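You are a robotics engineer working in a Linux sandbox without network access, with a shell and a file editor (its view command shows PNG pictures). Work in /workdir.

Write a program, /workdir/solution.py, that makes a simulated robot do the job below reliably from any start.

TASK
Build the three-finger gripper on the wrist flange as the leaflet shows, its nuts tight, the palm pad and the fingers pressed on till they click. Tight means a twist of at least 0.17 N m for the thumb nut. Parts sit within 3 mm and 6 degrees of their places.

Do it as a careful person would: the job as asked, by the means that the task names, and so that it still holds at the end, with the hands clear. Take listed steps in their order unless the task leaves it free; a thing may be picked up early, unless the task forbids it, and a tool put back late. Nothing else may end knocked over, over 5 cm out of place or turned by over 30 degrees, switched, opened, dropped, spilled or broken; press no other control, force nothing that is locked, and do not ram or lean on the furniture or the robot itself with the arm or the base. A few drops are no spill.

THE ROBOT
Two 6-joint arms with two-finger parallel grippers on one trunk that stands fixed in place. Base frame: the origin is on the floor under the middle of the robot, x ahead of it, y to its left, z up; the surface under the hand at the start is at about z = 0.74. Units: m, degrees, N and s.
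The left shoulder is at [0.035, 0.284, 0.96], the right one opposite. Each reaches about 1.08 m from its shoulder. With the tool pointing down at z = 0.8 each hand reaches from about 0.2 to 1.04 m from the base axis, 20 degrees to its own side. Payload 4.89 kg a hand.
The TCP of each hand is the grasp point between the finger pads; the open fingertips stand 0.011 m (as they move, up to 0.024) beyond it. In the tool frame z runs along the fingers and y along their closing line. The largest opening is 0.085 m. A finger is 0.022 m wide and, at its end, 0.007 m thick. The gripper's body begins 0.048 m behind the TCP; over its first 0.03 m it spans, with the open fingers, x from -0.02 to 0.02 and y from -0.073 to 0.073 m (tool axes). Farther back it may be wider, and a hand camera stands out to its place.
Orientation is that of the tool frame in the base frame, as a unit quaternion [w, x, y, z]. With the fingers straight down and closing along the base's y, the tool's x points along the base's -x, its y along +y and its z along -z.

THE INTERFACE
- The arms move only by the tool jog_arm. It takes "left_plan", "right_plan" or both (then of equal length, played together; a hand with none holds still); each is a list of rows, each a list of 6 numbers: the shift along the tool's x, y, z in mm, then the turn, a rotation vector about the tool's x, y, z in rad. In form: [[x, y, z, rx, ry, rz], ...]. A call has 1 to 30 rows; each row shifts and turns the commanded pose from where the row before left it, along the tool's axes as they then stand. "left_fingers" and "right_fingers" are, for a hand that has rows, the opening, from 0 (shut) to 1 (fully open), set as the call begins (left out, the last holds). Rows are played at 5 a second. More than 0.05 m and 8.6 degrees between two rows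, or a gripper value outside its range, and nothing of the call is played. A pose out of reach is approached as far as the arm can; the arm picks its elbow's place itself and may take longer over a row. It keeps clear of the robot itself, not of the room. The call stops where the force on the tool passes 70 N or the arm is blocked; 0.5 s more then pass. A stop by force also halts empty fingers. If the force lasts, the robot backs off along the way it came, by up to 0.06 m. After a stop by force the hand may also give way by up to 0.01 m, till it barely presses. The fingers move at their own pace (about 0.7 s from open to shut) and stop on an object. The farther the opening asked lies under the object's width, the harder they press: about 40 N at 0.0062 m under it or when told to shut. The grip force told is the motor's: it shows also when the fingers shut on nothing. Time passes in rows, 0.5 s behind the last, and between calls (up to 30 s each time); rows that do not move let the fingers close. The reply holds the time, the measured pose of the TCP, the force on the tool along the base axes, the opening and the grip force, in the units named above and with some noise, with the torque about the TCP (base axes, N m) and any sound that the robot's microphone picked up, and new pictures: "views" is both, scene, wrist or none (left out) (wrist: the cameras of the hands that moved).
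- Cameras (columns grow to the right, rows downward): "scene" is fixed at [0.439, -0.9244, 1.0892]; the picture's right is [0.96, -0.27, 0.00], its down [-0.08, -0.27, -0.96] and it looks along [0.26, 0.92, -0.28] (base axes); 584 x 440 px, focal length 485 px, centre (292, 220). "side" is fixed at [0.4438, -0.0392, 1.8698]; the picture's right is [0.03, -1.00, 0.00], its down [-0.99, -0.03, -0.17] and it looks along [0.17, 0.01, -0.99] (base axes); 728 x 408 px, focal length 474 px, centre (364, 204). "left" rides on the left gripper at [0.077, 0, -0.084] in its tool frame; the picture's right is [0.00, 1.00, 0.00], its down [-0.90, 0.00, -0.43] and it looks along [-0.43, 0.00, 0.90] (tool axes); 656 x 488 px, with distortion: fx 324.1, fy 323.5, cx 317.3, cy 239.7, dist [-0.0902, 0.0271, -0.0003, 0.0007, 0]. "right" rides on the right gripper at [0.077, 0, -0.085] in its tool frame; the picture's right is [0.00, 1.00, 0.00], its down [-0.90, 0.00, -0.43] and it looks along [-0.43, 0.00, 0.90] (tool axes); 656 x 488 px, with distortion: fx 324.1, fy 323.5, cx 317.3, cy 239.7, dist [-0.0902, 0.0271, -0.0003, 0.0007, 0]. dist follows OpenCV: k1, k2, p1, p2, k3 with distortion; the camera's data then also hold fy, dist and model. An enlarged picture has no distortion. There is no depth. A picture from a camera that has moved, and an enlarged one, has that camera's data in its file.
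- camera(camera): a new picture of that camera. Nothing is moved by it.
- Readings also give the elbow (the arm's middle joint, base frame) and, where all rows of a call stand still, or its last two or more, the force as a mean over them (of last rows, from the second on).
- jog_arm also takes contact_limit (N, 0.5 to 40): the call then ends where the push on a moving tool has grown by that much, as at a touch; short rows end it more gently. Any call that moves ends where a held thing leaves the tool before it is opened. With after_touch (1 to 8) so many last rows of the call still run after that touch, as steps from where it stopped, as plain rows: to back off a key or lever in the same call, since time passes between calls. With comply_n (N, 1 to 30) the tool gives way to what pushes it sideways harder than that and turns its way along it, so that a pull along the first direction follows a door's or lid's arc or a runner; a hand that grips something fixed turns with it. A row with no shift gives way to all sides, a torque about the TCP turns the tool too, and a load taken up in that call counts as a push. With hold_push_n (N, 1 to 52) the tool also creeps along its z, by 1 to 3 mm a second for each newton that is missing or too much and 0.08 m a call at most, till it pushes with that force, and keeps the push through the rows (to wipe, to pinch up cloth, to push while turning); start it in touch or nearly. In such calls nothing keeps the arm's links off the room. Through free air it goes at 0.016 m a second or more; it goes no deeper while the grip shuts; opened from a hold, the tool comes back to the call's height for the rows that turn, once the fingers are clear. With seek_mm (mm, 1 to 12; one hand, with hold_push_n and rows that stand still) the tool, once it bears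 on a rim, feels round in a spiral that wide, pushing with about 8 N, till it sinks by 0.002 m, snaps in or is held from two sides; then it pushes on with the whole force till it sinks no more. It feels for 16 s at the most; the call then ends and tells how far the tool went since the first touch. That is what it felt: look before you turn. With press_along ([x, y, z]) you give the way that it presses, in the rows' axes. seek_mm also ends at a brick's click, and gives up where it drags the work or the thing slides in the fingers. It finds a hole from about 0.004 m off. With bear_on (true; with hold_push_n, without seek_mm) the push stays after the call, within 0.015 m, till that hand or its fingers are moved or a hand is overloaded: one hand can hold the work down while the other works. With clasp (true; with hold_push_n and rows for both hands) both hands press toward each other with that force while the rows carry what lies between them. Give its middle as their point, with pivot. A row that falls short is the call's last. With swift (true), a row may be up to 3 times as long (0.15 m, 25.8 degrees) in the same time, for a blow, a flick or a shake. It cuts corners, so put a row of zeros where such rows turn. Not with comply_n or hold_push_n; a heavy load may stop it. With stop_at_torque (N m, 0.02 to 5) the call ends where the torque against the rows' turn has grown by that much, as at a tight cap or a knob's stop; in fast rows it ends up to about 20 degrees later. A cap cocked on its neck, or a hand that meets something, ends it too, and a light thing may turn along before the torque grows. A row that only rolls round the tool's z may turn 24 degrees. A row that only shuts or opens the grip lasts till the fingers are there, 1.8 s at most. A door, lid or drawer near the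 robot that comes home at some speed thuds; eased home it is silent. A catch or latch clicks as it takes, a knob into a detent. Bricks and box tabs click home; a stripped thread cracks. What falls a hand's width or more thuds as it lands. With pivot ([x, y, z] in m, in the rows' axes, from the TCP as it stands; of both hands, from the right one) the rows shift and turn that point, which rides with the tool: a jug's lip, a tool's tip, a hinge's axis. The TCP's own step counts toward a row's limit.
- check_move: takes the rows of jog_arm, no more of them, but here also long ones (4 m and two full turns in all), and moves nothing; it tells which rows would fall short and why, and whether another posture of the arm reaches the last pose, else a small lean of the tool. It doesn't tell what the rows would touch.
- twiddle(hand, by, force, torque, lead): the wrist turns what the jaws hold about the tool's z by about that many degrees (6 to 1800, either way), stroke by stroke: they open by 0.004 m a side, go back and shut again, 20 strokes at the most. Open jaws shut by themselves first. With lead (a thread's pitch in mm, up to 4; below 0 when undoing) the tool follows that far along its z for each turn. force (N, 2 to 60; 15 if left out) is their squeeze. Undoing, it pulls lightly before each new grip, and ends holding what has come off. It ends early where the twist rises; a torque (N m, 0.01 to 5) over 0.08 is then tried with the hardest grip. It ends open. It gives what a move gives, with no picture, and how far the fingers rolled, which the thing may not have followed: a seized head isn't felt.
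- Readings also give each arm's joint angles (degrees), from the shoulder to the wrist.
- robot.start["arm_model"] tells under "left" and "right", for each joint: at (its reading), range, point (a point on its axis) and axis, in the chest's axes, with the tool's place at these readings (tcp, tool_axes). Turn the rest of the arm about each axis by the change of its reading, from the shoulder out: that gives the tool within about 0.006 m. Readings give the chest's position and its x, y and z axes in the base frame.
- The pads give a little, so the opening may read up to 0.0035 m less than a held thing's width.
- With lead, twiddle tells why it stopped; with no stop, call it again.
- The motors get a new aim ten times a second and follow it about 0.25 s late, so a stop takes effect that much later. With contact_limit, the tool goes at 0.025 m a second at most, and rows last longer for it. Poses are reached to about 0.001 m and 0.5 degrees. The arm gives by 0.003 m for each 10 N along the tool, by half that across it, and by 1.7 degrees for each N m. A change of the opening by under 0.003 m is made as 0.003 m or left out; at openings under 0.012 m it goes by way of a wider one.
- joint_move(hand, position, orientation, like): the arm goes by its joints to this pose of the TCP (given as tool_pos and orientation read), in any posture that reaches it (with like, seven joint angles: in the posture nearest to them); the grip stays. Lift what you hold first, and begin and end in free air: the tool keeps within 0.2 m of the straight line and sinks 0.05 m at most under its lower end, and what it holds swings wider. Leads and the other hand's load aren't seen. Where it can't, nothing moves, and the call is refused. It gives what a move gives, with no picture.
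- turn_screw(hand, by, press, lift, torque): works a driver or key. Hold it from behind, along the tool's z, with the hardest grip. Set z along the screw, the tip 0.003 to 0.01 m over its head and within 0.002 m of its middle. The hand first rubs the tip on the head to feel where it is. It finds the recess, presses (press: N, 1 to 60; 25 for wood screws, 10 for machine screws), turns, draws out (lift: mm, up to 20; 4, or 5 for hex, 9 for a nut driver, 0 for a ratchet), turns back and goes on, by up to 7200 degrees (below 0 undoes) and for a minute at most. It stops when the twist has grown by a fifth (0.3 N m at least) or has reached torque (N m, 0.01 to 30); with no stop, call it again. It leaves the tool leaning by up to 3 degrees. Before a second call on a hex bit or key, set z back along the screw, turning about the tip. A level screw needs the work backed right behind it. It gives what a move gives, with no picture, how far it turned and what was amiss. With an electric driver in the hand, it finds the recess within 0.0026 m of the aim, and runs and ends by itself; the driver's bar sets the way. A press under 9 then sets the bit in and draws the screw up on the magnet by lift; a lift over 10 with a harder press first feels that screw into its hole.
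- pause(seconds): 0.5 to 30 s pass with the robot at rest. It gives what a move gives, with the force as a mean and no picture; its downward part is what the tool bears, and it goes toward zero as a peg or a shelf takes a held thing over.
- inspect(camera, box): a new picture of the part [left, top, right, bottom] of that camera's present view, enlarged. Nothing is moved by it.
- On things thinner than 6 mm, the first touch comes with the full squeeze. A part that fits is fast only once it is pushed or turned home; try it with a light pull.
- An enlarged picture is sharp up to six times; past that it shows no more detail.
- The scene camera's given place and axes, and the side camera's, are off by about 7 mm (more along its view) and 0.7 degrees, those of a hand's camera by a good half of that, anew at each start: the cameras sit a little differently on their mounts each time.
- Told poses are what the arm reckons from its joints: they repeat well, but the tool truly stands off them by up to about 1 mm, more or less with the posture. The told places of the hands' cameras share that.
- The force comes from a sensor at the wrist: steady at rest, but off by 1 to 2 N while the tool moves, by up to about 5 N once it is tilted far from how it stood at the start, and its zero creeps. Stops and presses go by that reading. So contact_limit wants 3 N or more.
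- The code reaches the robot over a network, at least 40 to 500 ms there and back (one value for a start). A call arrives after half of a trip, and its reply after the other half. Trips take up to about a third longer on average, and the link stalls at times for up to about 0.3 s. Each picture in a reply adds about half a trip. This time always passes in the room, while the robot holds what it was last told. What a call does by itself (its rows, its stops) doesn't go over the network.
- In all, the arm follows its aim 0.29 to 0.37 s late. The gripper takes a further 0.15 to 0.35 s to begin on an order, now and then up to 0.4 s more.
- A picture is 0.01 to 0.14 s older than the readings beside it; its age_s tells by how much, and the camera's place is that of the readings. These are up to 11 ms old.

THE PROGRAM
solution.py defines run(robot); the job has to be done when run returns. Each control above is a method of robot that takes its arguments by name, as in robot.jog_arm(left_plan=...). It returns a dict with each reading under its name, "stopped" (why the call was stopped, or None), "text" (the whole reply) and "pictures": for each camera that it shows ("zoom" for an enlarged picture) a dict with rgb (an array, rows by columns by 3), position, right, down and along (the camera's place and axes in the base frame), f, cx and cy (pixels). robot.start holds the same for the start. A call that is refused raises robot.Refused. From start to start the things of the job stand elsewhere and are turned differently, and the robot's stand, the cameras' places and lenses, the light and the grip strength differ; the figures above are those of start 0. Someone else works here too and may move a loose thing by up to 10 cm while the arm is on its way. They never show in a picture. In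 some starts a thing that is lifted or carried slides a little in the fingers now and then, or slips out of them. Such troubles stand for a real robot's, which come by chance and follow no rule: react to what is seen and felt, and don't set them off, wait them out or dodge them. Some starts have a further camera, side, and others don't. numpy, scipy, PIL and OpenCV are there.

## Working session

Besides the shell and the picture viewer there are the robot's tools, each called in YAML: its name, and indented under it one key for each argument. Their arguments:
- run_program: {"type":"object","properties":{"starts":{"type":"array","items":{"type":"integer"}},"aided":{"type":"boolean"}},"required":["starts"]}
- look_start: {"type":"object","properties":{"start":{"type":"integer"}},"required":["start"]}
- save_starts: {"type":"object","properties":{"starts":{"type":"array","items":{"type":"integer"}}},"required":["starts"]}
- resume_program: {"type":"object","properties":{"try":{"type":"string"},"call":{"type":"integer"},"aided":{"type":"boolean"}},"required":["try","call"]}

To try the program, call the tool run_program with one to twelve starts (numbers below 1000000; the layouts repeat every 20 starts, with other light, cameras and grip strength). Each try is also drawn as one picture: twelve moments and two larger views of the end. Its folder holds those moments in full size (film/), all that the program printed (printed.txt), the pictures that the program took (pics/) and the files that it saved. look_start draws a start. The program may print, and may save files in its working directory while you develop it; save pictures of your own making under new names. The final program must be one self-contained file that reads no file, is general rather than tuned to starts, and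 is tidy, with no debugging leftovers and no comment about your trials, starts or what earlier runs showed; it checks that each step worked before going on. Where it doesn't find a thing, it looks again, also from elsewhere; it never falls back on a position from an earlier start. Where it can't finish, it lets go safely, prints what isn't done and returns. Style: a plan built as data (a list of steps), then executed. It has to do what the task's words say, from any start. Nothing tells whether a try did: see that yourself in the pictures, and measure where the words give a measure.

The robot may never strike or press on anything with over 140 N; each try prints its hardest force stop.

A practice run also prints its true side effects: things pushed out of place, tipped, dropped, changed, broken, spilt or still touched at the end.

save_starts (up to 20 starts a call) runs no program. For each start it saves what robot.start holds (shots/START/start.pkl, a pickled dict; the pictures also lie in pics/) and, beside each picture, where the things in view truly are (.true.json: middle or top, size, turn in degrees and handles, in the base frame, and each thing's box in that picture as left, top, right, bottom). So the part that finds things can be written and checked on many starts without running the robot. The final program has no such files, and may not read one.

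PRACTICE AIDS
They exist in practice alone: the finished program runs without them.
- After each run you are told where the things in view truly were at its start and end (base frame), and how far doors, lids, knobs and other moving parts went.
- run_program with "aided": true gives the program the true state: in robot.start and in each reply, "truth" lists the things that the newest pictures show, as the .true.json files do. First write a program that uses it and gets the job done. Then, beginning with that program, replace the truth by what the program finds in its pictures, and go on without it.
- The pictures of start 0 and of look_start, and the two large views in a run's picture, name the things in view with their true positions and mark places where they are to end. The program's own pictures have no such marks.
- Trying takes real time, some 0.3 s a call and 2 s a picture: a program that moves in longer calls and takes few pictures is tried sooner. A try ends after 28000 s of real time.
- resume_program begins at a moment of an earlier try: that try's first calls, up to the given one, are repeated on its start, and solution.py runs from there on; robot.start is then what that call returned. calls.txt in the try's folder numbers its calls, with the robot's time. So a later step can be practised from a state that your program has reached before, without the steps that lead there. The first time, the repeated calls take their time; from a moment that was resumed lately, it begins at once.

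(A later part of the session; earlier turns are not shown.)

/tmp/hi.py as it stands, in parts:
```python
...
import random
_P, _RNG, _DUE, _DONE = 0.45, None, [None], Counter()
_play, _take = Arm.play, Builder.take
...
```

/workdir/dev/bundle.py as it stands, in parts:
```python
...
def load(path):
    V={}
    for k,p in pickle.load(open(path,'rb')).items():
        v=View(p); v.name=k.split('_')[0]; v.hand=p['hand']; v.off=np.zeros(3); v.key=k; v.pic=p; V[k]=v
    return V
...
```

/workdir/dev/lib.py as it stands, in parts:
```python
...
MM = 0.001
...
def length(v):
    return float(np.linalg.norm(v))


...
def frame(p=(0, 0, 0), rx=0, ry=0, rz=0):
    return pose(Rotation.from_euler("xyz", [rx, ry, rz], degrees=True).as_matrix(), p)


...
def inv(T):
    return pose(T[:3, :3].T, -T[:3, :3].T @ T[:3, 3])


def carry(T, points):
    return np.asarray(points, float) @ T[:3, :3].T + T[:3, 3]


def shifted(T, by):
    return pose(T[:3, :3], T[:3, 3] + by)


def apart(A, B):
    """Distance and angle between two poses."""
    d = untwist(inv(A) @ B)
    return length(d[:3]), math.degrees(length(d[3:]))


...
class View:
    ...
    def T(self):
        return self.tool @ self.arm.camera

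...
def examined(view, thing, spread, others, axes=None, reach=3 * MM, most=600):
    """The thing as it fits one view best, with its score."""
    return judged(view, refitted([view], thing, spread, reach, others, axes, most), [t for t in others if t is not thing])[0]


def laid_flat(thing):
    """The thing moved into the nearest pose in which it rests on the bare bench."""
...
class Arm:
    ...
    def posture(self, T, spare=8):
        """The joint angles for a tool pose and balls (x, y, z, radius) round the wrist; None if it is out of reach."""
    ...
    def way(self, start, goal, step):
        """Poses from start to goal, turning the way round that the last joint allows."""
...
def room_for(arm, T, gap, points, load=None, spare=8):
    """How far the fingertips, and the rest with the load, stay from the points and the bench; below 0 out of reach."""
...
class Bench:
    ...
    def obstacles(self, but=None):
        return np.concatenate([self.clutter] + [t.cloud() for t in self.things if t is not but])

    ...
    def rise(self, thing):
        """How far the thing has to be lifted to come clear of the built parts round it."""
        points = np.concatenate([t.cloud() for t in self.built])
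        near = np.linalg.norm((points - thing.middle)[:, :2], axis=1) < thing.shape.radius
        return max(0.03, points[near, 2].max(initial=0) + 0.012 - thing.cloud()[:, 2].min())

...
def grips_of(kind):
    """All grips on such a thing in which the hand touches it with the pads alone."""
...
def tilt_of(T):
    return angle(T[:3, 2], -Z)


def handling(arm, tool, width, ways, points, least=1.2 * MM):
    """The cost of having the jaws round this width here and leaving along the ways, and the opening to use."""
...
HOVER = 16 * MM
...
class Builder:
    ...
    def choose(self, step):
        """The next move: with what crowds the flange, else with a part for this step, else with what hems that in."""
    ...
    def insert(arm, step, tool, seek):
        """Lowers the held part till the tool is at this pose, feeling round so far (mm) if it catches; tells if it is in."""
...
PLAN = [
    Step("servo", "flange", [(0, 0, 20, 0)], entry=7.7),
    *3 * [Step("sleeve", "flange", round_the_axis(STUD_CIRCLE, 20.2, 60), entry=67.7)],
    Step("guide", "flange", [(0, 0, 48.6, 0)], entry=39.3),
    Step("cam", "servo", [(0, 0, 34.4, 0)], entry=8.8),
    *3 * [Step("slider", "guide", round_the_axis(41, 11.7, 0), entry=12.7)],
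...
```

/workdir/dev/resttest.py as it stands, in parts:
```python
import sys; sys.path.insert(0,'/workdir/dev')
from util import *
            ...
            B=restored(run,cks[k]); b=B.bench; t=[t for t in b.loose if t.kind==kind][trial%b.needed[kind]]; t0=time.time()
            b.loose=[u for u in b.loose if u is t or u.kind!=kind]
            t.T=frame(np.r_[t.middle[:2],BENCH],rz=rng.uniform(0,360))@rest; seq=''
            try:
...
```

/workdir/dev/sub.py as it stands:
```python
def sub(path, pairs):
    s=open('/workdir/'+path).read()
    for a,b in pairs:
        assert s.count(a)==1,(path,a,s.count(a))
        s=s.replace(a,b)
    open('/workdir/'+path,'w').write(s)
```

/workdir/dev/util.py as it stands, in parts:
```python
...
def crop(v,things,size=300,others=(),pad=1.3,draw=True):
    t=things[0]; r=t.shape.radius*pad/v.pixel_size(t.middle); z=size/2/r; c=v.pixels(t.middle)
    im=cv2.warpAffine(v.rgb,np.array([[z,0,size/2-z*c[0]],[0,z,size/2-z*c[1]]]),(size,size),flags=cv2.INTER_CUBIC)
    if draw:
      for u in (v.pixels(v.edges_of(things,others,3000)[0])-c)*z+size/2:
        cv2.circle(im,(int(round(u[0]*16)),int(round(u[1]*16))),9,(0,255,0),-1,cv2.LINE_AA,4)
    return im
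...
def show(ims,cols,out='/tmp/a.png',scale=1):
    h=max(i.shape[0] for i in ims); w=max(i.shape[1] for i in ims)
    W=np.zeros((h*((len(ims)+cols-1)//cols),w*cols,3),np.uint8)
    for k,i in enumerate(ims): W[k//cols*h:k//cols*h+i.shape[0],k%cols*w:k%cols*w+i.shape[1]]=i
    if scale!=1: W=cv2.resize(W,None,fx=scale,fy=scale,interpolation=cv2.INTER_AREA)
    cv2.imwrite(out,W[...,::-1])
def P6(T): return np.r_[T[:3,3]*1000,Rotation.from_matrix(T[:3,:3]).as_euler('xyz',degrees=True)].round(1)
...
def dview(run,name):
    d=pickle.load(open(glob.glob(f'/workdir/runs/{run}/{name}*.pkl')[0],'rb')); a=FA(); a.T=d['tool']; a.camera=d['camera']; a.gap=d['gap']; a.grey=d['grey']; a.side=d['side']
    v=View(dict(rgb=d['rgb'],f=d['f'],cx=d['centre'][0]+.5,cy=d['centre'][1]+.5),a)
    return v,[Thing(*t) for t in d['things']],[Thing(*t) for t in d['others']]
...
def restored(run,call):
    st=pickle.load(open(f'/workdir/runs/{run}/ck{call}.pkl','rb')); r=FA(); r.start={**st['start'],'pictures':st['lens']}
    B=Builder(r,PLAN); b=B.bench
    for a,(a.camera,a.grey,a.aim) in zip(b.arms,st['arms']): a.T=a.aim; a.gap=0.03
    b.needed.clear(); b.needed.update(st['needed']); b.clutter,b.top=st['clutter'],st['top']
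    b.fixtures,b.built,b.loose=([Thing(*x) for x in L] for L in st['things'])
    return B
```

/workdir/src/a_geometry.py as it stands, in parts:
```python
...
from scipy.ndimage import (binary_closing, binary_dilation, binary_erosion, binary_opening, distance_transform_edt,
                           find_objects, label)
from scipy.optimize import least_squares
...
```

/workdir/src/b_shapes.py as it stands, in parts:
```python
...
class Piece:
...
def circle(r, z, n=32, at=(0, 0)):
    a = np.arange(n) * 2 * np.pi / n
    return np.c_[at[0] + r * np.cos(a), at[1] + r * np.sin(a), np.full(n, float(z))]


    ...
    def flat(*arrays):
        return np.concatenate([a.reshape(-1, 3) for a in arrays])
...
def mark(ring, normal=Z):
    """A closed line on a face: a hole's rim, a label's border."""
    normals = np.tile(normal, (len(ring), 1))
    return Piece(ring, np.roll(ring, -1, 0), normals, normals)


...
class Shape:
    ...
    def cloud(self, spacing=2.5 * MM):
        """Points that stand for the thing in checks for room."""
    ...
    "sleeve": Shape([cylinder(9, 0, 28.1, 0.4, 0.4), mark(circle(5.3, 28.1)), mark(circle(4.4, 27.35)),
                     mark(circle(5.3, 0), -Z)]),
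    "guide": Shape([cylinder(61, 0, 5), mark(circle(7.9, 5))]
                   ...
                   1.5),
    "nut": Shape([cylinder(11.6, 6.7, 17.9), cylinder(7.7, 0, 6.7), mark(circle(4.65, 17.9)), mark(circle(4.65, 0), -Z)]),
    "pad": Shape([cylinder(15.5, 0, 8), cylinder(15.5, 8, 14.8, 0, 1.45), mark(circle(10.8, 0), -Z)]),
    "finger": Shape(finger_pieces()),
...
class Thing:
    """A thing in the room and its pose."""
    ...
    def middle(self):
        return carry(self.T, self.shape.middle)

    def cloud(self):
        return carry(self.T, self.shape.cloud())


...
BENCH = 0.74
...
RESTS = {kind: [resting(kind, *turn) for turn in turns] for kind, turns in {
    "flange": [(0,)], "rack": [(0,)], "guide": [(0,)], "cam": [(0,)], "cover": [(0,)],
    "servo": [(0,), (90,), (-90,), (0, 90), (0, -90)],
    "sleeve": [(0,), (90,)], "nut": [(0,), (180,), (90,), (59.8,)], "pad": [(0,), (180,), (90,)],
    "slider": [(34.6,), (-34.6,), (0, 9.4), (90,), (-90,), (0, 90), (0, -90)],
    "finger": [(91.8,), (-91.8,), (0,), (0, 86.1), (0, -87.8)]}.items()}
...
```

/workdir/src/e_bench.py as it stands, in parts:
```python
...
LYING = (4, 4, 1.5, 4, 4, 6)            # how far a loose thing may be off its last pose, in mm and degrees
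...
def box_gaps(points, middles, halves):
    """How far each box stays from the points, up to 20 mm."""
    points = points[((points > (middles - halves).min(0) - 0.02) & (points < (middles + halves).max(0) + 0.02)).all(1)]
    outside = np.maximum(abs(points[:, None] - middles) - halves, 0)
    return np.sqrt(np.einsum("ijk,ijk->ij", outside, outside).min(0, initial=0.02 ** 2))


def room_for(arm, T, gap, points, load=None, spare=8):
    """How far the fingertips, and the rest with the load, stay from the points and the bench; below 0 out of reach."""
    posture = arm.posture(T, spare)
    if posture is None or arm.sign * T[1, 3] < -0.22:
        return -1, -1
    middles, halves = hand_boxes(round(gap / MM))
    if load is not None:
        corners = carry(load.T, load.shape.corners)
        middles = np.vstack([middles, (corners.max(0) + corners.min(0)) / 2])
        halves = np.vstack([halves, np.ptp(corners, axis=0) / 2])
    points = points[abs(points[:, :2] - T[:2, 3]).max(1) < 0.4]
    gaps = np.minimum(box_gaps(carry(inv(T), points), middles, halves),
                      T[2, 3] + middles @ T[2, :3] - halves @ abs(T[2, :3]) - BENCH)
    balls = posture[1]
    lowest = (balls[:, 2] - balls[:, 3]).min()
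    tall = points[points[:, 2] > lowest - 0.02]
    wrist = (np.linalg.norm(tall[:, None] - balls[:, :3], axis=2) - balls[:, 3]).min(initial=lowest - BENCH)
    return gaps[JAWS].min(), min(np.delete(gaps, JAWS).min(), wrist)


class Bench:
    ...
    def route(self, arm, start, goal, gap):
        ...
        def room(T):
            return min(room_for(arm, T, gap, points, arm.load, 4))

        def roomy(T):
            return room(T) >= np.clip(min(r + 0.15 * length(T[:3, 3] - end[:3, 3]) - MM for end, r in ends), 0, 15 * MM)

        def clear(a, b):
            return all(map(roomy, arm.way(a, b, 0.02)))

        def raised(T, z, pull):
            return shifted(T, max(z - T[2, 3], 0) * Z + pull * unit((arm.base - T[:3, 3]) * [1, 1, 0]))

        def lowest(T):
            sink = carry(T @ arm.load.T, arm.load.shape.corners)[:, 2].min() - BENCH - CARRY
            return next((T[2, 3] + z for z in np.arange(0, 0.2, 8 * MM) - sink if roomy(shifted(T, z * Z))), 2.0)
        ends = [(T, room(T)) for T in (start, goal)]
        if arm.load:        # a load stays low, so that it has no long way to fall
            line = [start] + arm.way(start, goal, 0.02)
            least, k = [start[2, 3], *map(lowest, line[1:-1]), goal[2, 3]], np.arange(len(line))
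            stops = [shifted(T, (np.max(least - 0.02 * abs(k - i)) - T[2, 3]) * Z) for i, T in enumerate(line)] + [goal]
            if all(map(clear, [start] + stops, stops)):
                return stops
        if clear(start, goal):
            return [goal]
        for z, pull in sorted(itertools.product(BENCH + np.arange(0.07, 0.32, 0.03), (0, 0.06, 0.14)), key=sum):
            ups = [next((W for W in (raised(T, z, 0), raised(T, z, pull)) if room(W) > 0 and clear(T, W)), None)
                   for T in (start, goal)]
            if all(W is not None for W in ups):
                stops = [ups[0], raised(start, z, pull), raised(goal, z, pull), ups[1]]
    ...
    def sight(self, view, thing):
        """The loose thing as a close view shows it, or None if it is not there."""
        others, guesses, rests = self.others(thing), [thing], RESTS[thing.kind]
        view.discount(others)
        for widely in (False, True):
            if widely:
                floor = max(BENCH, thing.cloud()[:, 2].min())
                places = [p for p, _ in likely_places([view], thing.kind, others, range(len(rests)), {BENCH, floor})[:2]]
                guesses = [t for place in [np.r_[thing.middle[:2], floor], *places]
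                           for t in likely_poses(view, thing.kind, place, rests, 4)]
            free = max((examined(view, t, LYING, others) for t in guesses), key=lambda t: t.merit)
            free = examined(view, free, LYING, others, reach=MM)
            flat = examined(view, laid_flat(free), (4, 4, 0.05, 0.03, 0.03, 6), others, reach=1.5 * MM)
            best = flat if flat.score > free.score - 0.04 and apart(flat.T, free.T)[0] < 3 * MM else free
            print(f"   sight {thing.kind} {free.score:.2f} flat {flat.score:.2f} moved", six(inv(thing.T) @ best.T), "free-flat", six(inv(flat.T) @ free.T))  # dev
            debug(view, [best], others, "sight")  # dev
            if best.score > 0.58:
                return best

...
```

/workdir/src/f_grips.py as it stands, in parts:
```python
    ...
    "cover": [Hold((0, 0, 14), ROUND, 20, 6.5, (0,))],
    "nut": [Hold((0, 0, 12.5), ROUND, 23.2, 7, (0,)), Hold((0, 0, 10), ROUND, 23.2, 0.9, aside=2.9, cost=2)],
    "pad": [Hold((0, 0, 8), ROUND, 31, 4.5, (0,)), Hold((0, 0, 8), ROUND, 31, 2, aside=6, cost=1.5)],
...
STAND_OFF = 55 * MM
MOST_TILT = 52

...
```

```bash
cd /workdir; cat > /tmp/e5.py <<'E'
import sys; sys.path.insert(0,'/workdir/dev')
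from sub import sub
sub('src/e_bench.py',[
('''        def roomy(T):
            return room(T) >= np.clip(min(r + 0.15 * length(T[:3, 3] - end[:3, 3]) - MM for end, r in ends), 0, 15 * MM)

        def clear(a, b):
            return all(map(roomy, arm.way(a, b, 0.02)))
''','''        def roomy(T, share):
            wanted = min(r + 0.15 * length(T[:3, 3] - end[:3, 3]) - MM for end, r in ends)
            return room(T) >= share * np.clip(wanted, 0, 15 * MM)

        def clear(a, b, share=1):
            return all(roomy(T, share) for T in arm.way(a, b, 0.02 * share))
'''),
('''if roomy(shifted(T, z * Z))), 2.0)''','''if roomy(shifted(T, z * Z), 1)), 2.0)'''),
('''            if all(map(clear, [start] + stops, stops)):''','''            if all(clear(a, b, 0.55) for a, b in zip([start] + stops, stops)):'''),
])
sub('dev/resttest.py',[("if u is t or u.kind!=kind]\n","if u is t or u.kind!=kind]; b.needed[kind]=1\n")])
E
python /tmp/e5.py; dev/build.sh dev/harness.py; export NOBUILD=1; (python dev/resttest.py 022_start58 nut sleeve guide cam cover finger > /tmp/r1 2>&1 & python dev/resttest.py 022_start58 slider > /tmp/r2 2>&1; wait); cat /tmp/r1 /tmp/r2
```

```text
nut 0 1.0 r0/0L (3s) | r0/0L (1s) | r0/0L (2s)
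nut 1 -1.0 *r0/0L FAIL AttributeError(39s) | FAIL AttributeError(16s) | FAIL AttributeError(23s)
nut 2 0.0 r45/45L r0/0L (2s) | r45/45L r0/0L (2s) | r0/30L l30/30L r0/0L (7s)
nut 3 0.5 r30/30L r0/0L (2s) | r30/30L r0/0L (2s) | r19/45L r0/0L (5s)
sleeve 0 1.0 l0/0L (2s) | l0/0L (1s) | l0/0L (2s)
sleeve 1 0.0 l0/0L l45/45L l0/0L (4s) | l0/0L l45/45L l0/0L (4s) | l45/45L l0/0L (4s)
guide 0 1.0 l0/0L (0s) | l0/0L (0s) | l0/0L (0s)
cam 0 1.0 l0/0L (1s) | l0/0H (1s) | l0/0L (1s)
cover 0 1.0 r0/0L (1s) | r0/0L (1s) | r0/0L (1s)
finger 0 -0.03 r47/45H l0/0L (1s) | l47/45H l0/0L (0s) | r47/45H l0/0L (1s)
finger 1 -0.03 r47/45H l0/0L (1s) | l47/45H l0/0L (1s) | r47/45H l0/0L (1s)
finger 2 1.0 r0/0L (0s) | l0/0L (0s) | r0/0L (0s)
finger 3 0.07 r41/45H l0/0L (1s) | l41/45H l0/0L (0s) | r41/45H l0/0L (0s)
finger 4 0.04 r2/2L l43/45H l0/0L (1s) | l43/45H l0/0L (0s) | r43/45H l0/0L (1s)
slider 0 0.82 r35/0L (1s) | r35/0L (0s) | l20/15L (0s)
slider 1 0.82 r20/15L (1s) | r35/0L (1s) | l35/0L (1s)
slider 2 0.99 r9/0L (1s) | r9/0L (1s) | l9/0L (1s)
slider 3 0.0 r15/40L r35/0L (3s) | r45/10L r35/0L (2s) | l30/25L l35/0L (2s)
slider 4 0.0 r30/25L r35/0L (3s) | r15/40L l35/0L (2s) | l30/25L l35/0L (1s)
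slider 5 0.0 r45/36L l9/0L (2s) | r45/36L l9/0L (2s) | l45/36L l9/0L (1s)
slider 6 0.0 *r7/0L *l47/45H FAIL AttributeError(9s) | *r47/45H *r47/45H FAIL AttributeError(5s) | FAIL AttributeError(1s)
slider 7 -0.64 r25/15L r45/36L l9/0L (3s) | r25/15L l45/36L r9/0L (3s) | l25/15L l45/36L l9/0L (1s)
slider 8 -0.5 *r7/0L *l47/45H FAIL AttributeError(6s) | *r47/45H *r47/45H FAIL AttributeError(6s) | FAIL AttributeError(1s)
```

```bash
cd /workdir; cat > /tmp/d1.py <<'E'
import sys; sys.path.insert(0,'/workdir/dev')
from util import *
run='022_start58'; cks=sorted(int(f.split('ck')[1][:-4]) for f in glob.glob(f'/workdir/runs/{run}/ck*.pkl'))
B=restored(run,cks[-1]); b=B.bench; arm=b.arms[0]; none=np.zeros((0,3))
for kind in ('nut','slider'):
  for i,rest in enumerate(RESTS[kind]):
    ok=set()
    for k,g in enumerate(grips_of(kind)):
        for rz in (0,90,180,270):
            T=frame((0.6,-0.3,BENCH),rz=rz)@rest@g.T
            if tilt_of(T)<52 and handling(arm,T,g.width,[],none)[1]: ok.add(k); break
    globals().setdefault(kind,[]).append(ok)
  S=globals()[kind]; print(kind,[len(s) for s in S]); print(np.array([[len(a&c) for c in S] for a in S]))
step=PLAN[-1]; B=restored(run,cks[-3]); b=B.bench; m=B.choose(step); arm=m.arm; pick=m.thing.T@m.grip.T; print(m.builds,tilt_of(pick))
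b.loose.remove(m.thing); arm.load=Thing(m.thing.kind,inv(m.grip.T)); s=shifted(pick,b.rise(m.thing)*Z); g=shifted(m.target@m.grip.T,0.025*Z); pts=b.obstacles()
for T in [s]+arm.way(s,g,0.02): print(P6(T),[round(min(room_for(arm,shifted(T,z*Z),m.grip.width,pts,arm.load,4))*1e3) for z in (-.02,0,.02,.05,.1)])
E
NOBUILD=1 python /tmp/d1.py
```

```text
nut [696, 264, 102, 112]
[[696   0   2  34]
 [  0 264   0   0]
 [  2   0 102  58]
 [ 34   0  58 112]]
slider [67, 67, 77, 30, 30, 42, 42]
[[67 38 41 10  0  0  0]
 [38 67 41  0 10  0  0]
 [41 41 77  0  0  5  0]
 [10  0  0 30  0  0  0]
 [ 0 10  0  0 30  0  0]
 [ 0  0  5  0  0 42  0]
 [ 0  0  0  0  0  0 42]]
False 46.79606069218268
[ 516.5  147.2  799.4  179.8   46.8 -136.5] [-30, -10, 10, 20, 20]
[ 517.7  150.3  799.1  174.6   40.7 -141.7] [-30, -10, 10, 20, 20]
[ 519.   153.5  798.8  170.7   34.3 -145.7] [-29, -9, 11, 20, 20]
[ 520.2  156.6  798.5  167.9   27.7 -149.1] [-27, -7, 13, 20, 20]
[ 521.5  159.8  798.1  165.9   20.9 -151.9] [-24, -4, 16, 20, 20]
[ 522.7  163.   797.8  164.7   14.  -154.4] [-20, 0, 20, 20, 20]
[ 524.   166.1  797.5  164.2    7.1 -156.7] [-15, 5, 20, 20, 20]
[ 525.2  169.3  797.2  164.2    0.1 -158.9] [-9, 11, 20, 20, 20]
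[ 526.5  172.5  796.8  164.8   -6.8 -161.2] [-10, 10, 20, 20, 20]
[ 527.7  175.6  796.5  166.   -13.7 -163.7] [-12, 8, 20, 20, 20]
[ 529.   178.8  796.2  167.9  -20.5 -166.4] [-12, 8, 20, 20, 20]
[ 530.2  181.9  795.9  170.6  -27.  -169.5] [-11, 9, 20, 20, 20]
[ 531.5  185.1  795.6  174.1  -33.4 -173.3] [-10, 10, 20, 20, 20]
[ 532.7  188.3  795.2  178.8  -39.4 -177.8] [-8, 12, 20, 20, 20]
[ 533.9  191.4  794.9 -175.1  -44.9  176.5] [-7, 13, 20, 20, 20]
```

```bash
cd /workdir; grep "sight nut" runs/023_start41/log.txt | tail -4 | cut -c1-150; ls runs/023_start41/d*sight_nut.jpg | tail -4;  cat > /tmp/d2.py <<'E'
import sys; sys.path.insert(0,'/workdir/dev')
from util import *
ims=[]
for f in sorted(glob.glob('/workdir/runs/023_start41/d*sight_nut.pkl'))[-2:]+sorted(glob.glob('/workdir/runs/023_start43/d*sight_sleeve.pkl'))[3:5]:
    v,th,ot=dview(f.split('/')[-2],f.split('/')[-1][:4]); t=th[0]; print(P6(t.T))
    ims+=[crop(v,[t],330,draw=False,pad=1.5),crop(v,[t],330,pad=1.5)]
show(ims,4)
E
NOBUILD=1 python /tmp/d2.py
```

```text
[486]    sight nut 0.85 flat 0.75 moved -0.2 0.2 0.6 0.2 0.6 2.5 free-flat 0.2 -0.1 3.8 0.3 3.4 -3.1
[488]    sight nut 0.85 flat 0.79 moved 0.2 -0.1 -0.3 0.0 -0.0 -0.1 free-flat 0.6 -0.0 4.7 0.2 2.0 -7.1
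[490]    sight nut 0.81 flat 0.74 moved 0.1 0.1 -0.1 -0.2 -0.7 -2.2 free-flat 0.4 -0.1 3.7 -0.2 2.7 4.1
[492]    sight nut 0.88 flat 0.77 moved -0.2 -0.1 0.2 0.0 0.4 -1.4 free-flat 0.6 0.2 4.9 -0.1 2.4 5.3
runs/023_start41/d099_sight_nut.jpg
runs/023_start41/d100_sight_nut.jpg
runs/023_start41/d101_sight_nut.jpg
runs/023_start41/d102_sight_nut.jpg
[518.7 -86.1 754.2 179.9  -2.7  -2.6]
[ 743.2 -289.9  753.  -180.    -2.4    5.9]
[453.1 125.6 740.   -0.   -0.  -12.2]
[472.7 118.4 740.   -0.    0.   -0.7]
```

View /tmp/a.png

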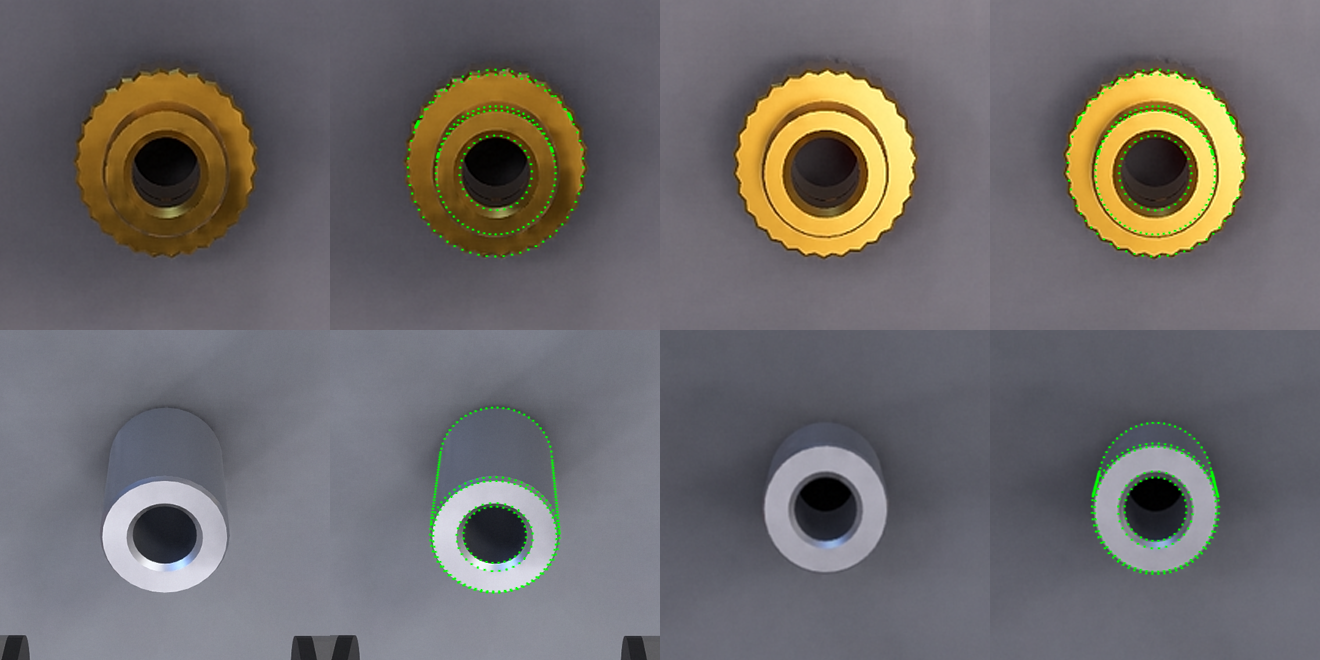

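```bash
cd /workdir; cat > /tmp/e6.py <<'E'
import sys; sys.path.insert(0,'/workdir/dev')
from sub import sub
sub('src/b_shapes.py',[('''mark(circle(4.65, 17.9)), mark(circle(4.65, 0), -Z)]),''','''mark(circle(4.65, 17.9)),
                  mark(circle(5.2, 0), -Z), mark(circle(4.2, 0.9), -Z)]),'''),
('''                     mark(circle(5.3, 0), -Z)]),''','''                     mark(circle(5.3, 0), -Z), mark(circle(4.4, 0.75), -Z)]),''')])
sub('src/f_grips.py',[('23.2, 0.9, aside=2.9','23.2, 0.8, aside=2.7'),('MOST_TILT = 52','MOST_TILT = 56')])
sub('src/e_bench.py',[
('''    if load is not None:
        corners = carry(load.T, load.shape.corners)
        middles = np.vstack([middles, (corners.max(0) + corners.min(0)) / 2])
        halves = np.vstack([halves, np.ptp(corners, axis=0) / 2])
''',''),
('''    balls = posture[1]
''','''    if load is not None:
        at, shape = T @ load.T, load.shape
        sides = box_gaps(carry(inv(at), points), shape.middle[None], np.ptp(shape.corners, axis=0)[None] / 2)
        gaps = np.r_[gaps, sides, carry(at, shape.corners)[:, 2].min() - BENCH]
    balls = posture[1]
'''),
('''            best = flat if flat.score > free.score - 0.04 and apart(flat.T, free.T)[0] < 3 * MM else free
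''','''            leeway = 0.15 if free.cloud()[:, 2].min() < BENCH - 1.5 * MM else 0.04 * (apart(flat.T, free.T)[0] < 3 * MM)
            best = flat if flat.score > free.score - leeway else free
'''),
])
E
python /tmp/e6.py; dev/build.sh dev/harness.py; export NOBUILD=1; cat > /tmp/d3.py <<'E'
import sys; sys.path.insert(0,'/workdir/dev')
from util import *
for f in sorted(glob.glob('/workdir/runs/023_start41/d*sight_nut.pkl'))[-4:]:
    v,th,ot=dview(f.split('/')[-2],f.split('/')[-1][:4]); t=laid_flat(th[0])
    for i in range(4): t=examined(v,t,LYING,ot,reach=MM)
    fl=examined(v,laid_flat(t),(4, 4, 0.05, 0.03, 0.03, 6),ot,reach=1.5*MM); print(P6(t.T),round(t.score,2),round(fl.score,2))
E
python /tmp/d3.py; (python dev/resttest.py 022_start58 nut cam finger > /tmp/r1 2>&1 & python dev/resttest.py 022_start58 slider > /tmp/r2 2>&1; wait); cat /tmp/r1 /tmp/r2
```

```text
[518.5 -85.9 755.8 179.9  -2.8  -2.4] 0.82 0.79
[ 743.  -290.   755.9  179.9   -3.5    2. ] 0.88 0.82
[518.4 -86.1 756.4 179.6  -2.4   0. ] 0.8 0.78
[ 742.8 -289.9  756.  -180.    -3.2    6. ] 0.87 0.81
nut 0 1.0 r0/0L (2s) | r0/0L (1s) | r0/0L (1s)
nut 1 -1.0 r45/45L r45/45L r0/0L (4s) | r45/45L r45/45L r0/0L (3s) | r0/0L l45/45L r45/45L r0/0L (19s)
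nut 2 0.0 r45/45L r0/0L (2s) | r45/45L r0/0L (2s) | r0/30L l30/30L r0/0L (8s)
nut 3 0.5 r30/30L r0/0L (2s) | r30/30L r0/0L (2s) | r19/45L r0/0L (6s)
cam 0 1.0 l0/0H (1s) | l0/0H (1s) | l0/0H (1s)
finger 0 -0.03 r47/45L l0/0L (1s) | l47/45L l0/0L (0s) | r47/45L l0/0L (1s)
finger 1 -0.03 r47/45L l0/0L (1s) | l47/45L l0/0L (1s) | r47/45L l0/0L (1s)
finger 2 1.0 r0/0L (0s) | l0/0L (0s) | r0/0L (0s)
finger 3 0.07 r41/45L l0/0L (0s) | l41/45L l0/0L (1s) | r41/45L l0/0L (0s)
finger 4 0.04 r43/45L l0/0L (1s) | l43/45L l0/0L (0s) | r43/45L l0/0L (1s)
slider 0 0.82 r35/0L (1s) | r35/0L (0s) | l20/15L (0s)
slider 1 0.82 r20/15L (0s) | r35/0L (1s) | l35/0L (0s)
slider 2 0.99 r9/0L (1s) | r9/0L (0s) | l9/0L (0s)
slider 3 0.0 r15/40L r35/0L (3s) | r45/10L r35/0L (1s) | l30/25L l35/0L (1s)
slider 4 0.0 r30/25L r35/0L (2s) | r15/40L l35/0L (2s) | l30/25L l35/0L (1s)
slider 5 0.0 r45/36L l9/0L (2s) | r45/36L l9/0L (2s) | l45/36L l9/0L (1s)
slider 6 0.0 r0/0L r45/54L l9/0L (4s) | r45/54L l9/0L (1s) | l45/54L l9/0L (1s)
slider 7 -0.64 r25/15L r45/36L l9/0L (3s) | r25/15L l45/36L r9/0L (3s) | l25/15L l45/36L l9/0L (1s)
slider 8 -0.5 r15/15L l45/54L r9/0L (4s) | r15/15L r45/54L l9/0L (2s) | l15/15L l45/54L l9/0L (2s)
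```

```bash
cd /workdir; cat > /tmp/d1.py <<'E'
import sys; sys.path.insert(0,'/workdir/dev')
from util import *
run='022_start58'; cks=sorted(int(f.split('ck')[1][:-4]) for f in glob.glob(f'/workdir/runs/{run}/ck*.pkl'))
step=PLAN[5]; B=restored(run,cks[5]); b=B.bench; m=B.choose(step); arm=m.arm; pick=m.thing.T@m.grip.T
b.loose.remove(m.thing); arm.load=Thing(m.thing.kind,inv(m.grip.T)); s=shifted(pick,b.rise(m.thing)*Z); g=shifted(m.target@m.grip.T,(step.entry*MM+HOVER)*Z); pts=b.obstacles()
for T in ([s]+arm.way(s,g,0.02))[-8:]: print(P6(T),[round(min(room_for(arm,shifted(T,z*Z),m.grip.width,pts,arm.load,4))*1e3) for z in (-.02,-.01,0,.01,.02,.03,.05,.1)])
E
NOBUILD=1 python /tmp/d1.py
```

```text
[635.3 171.1 834.1 180.   -0.1 160.2] [20, 20, 20, 20, 20, 20, 20, 20]
[641.  152.4 836.6 180.   -0.1 154.5] [19, 19, 20, 20, 20, 20, 20, 20]
[646.7 133.7 839.  180.   -0.  148.8] [0, 0, 0, 5, 15, 20, 20, 20]
[652.4 114.9 841.5 180.   -0.  143.1] [0, 0, 0, 7, 12, 17, 20, 20]
[658.1  96.2 843.9 180.   -0.  137.3] [0, 0, 0, 4, 7, 15, 20, 20]
[663.8  77.5 846.4 180.   -0.  131.6] [0, 0, 0, 0, 7, 17, 20, 20]
[669.5  58.7 848.8 180.   -0.  125.9] [0, 0, 0, 0, 9, 19, 20, 20]
[675.2  40.  851.3 180.   -0.  120.2] [0, 0, 2, 4, 12, 20, 20, 20]
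```

```bash
cd /workdir; cat > /tmp/e7.py <<'E'
import sys; sys.path.insert(0,'/workdir/dev')
from sub import sub
sub('src/e_bench.py',[
('''            least, k = [start[2, 3], *map(lowest, line[1:-1]), goal[2, 3]], np.arange(len(line))
''','''            least, k = maximum_filter([start[2, 3], *map(lowest, line[1:-1]), goal[2, 3]], 3), np.arange(len(line))
''')])
sub('src/a_geometry.py',[('find_objects, label)','find_objects, label, maximum_filter)')])
sub('dev/inject.py',[('_P, _RNG, _DUE, _DONE = 0.45','_P, _RNG, _DUE, _DONE = 0.3')])
E
python /tmp/e7.py; dev/build.sh dev/harness.py; export NOBUILD=1; (python dev/resttest.py 022_start58 cam guide cover sleeve > /tmp/r1 2>&1 & python dev/resttest.py 022_start55 cam servo finger > /tmp/r2 2>&1; wait); cat /tmp/r1 /tmp/r2; cat dev/harness.py dev/inject.py > /tmp/hi.py; dev/build.sh /tmp/hi.py
```

```text
cam 0 1.0 l0/0L (1s) | l0/0L (1s) | l0/0L (1s)
guide 0 1.0 l0/0L (0s) | l0/0L (0s) | l0/0L (0s)
cover 0 1.0 r0/0L (1s) | r0/0L (1s) | r0/0L (1s)
sleeve 0 1.0 l0/0L (2s) | l0/0L (1s) | l0/0L (2s)
sleeve 1 0.0 l0/0L l45/45L l0/0L (4s) | l45/45L l0/0L (2s) | l0/0L l45/45L l0/0L (7s)
cam 0 1.0 l0/0L (1s) | l0/0L (1s) | l0/0L (1s)
servo 0 1.0 l0/0L (0s) | l0/0L (0s) | l0/0L (0s)
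servo 1 0.0 l45/45L l0/0L (0s) | l45/45L l0/0L (0s) | l45/45L l0/0L (0s)
servo 2 0.0 l45/45L l0/0L (0s) | l45/45L l0/0L (0s) | l45/45L l0/0L (0s)
servo 3 0.0 l45/45L l0/0L (0s) | l45/45L l0/0L (0s) | l45/45L l0/0L (0s)
servo 4 0.0 l45/45L l0/0L (0s) | l45/45L l0/0L (0s) | l45/45L l0/0L (0s)
servo 5 -0.89 l51/45L l45/45L l0/0L (1s) | l51/45L l45/45L l0/0L (1s) | l51/45L l45/45L l0/0L (1s)
finger 0 -0.03 r2/2L l47/45L l0/0L (2s) | r47/45L l0/0L (1s) | r47/45L l0/0L (1s)
finger 1 -0.03 r47/45L r0/0L (0s) | r47/45L l0/0L (1s) | r47/45L l0/0L (1s)
finger 2 1.0 r0/0L (0s) | r0/0L (0s) | l0/0L (0s)
finger 3 0.07 r41/45L r0/0L (0s) | r4/4L l41/45L l0/0L (1s) | l11/11L l41/45L l0/0L (2s)
finger 4 0.04 r43/45L r0/0L (1s) | r2/2L l43/45L l0/0L (1s) | l2/2L l43/45L l0/0L (1s)
```

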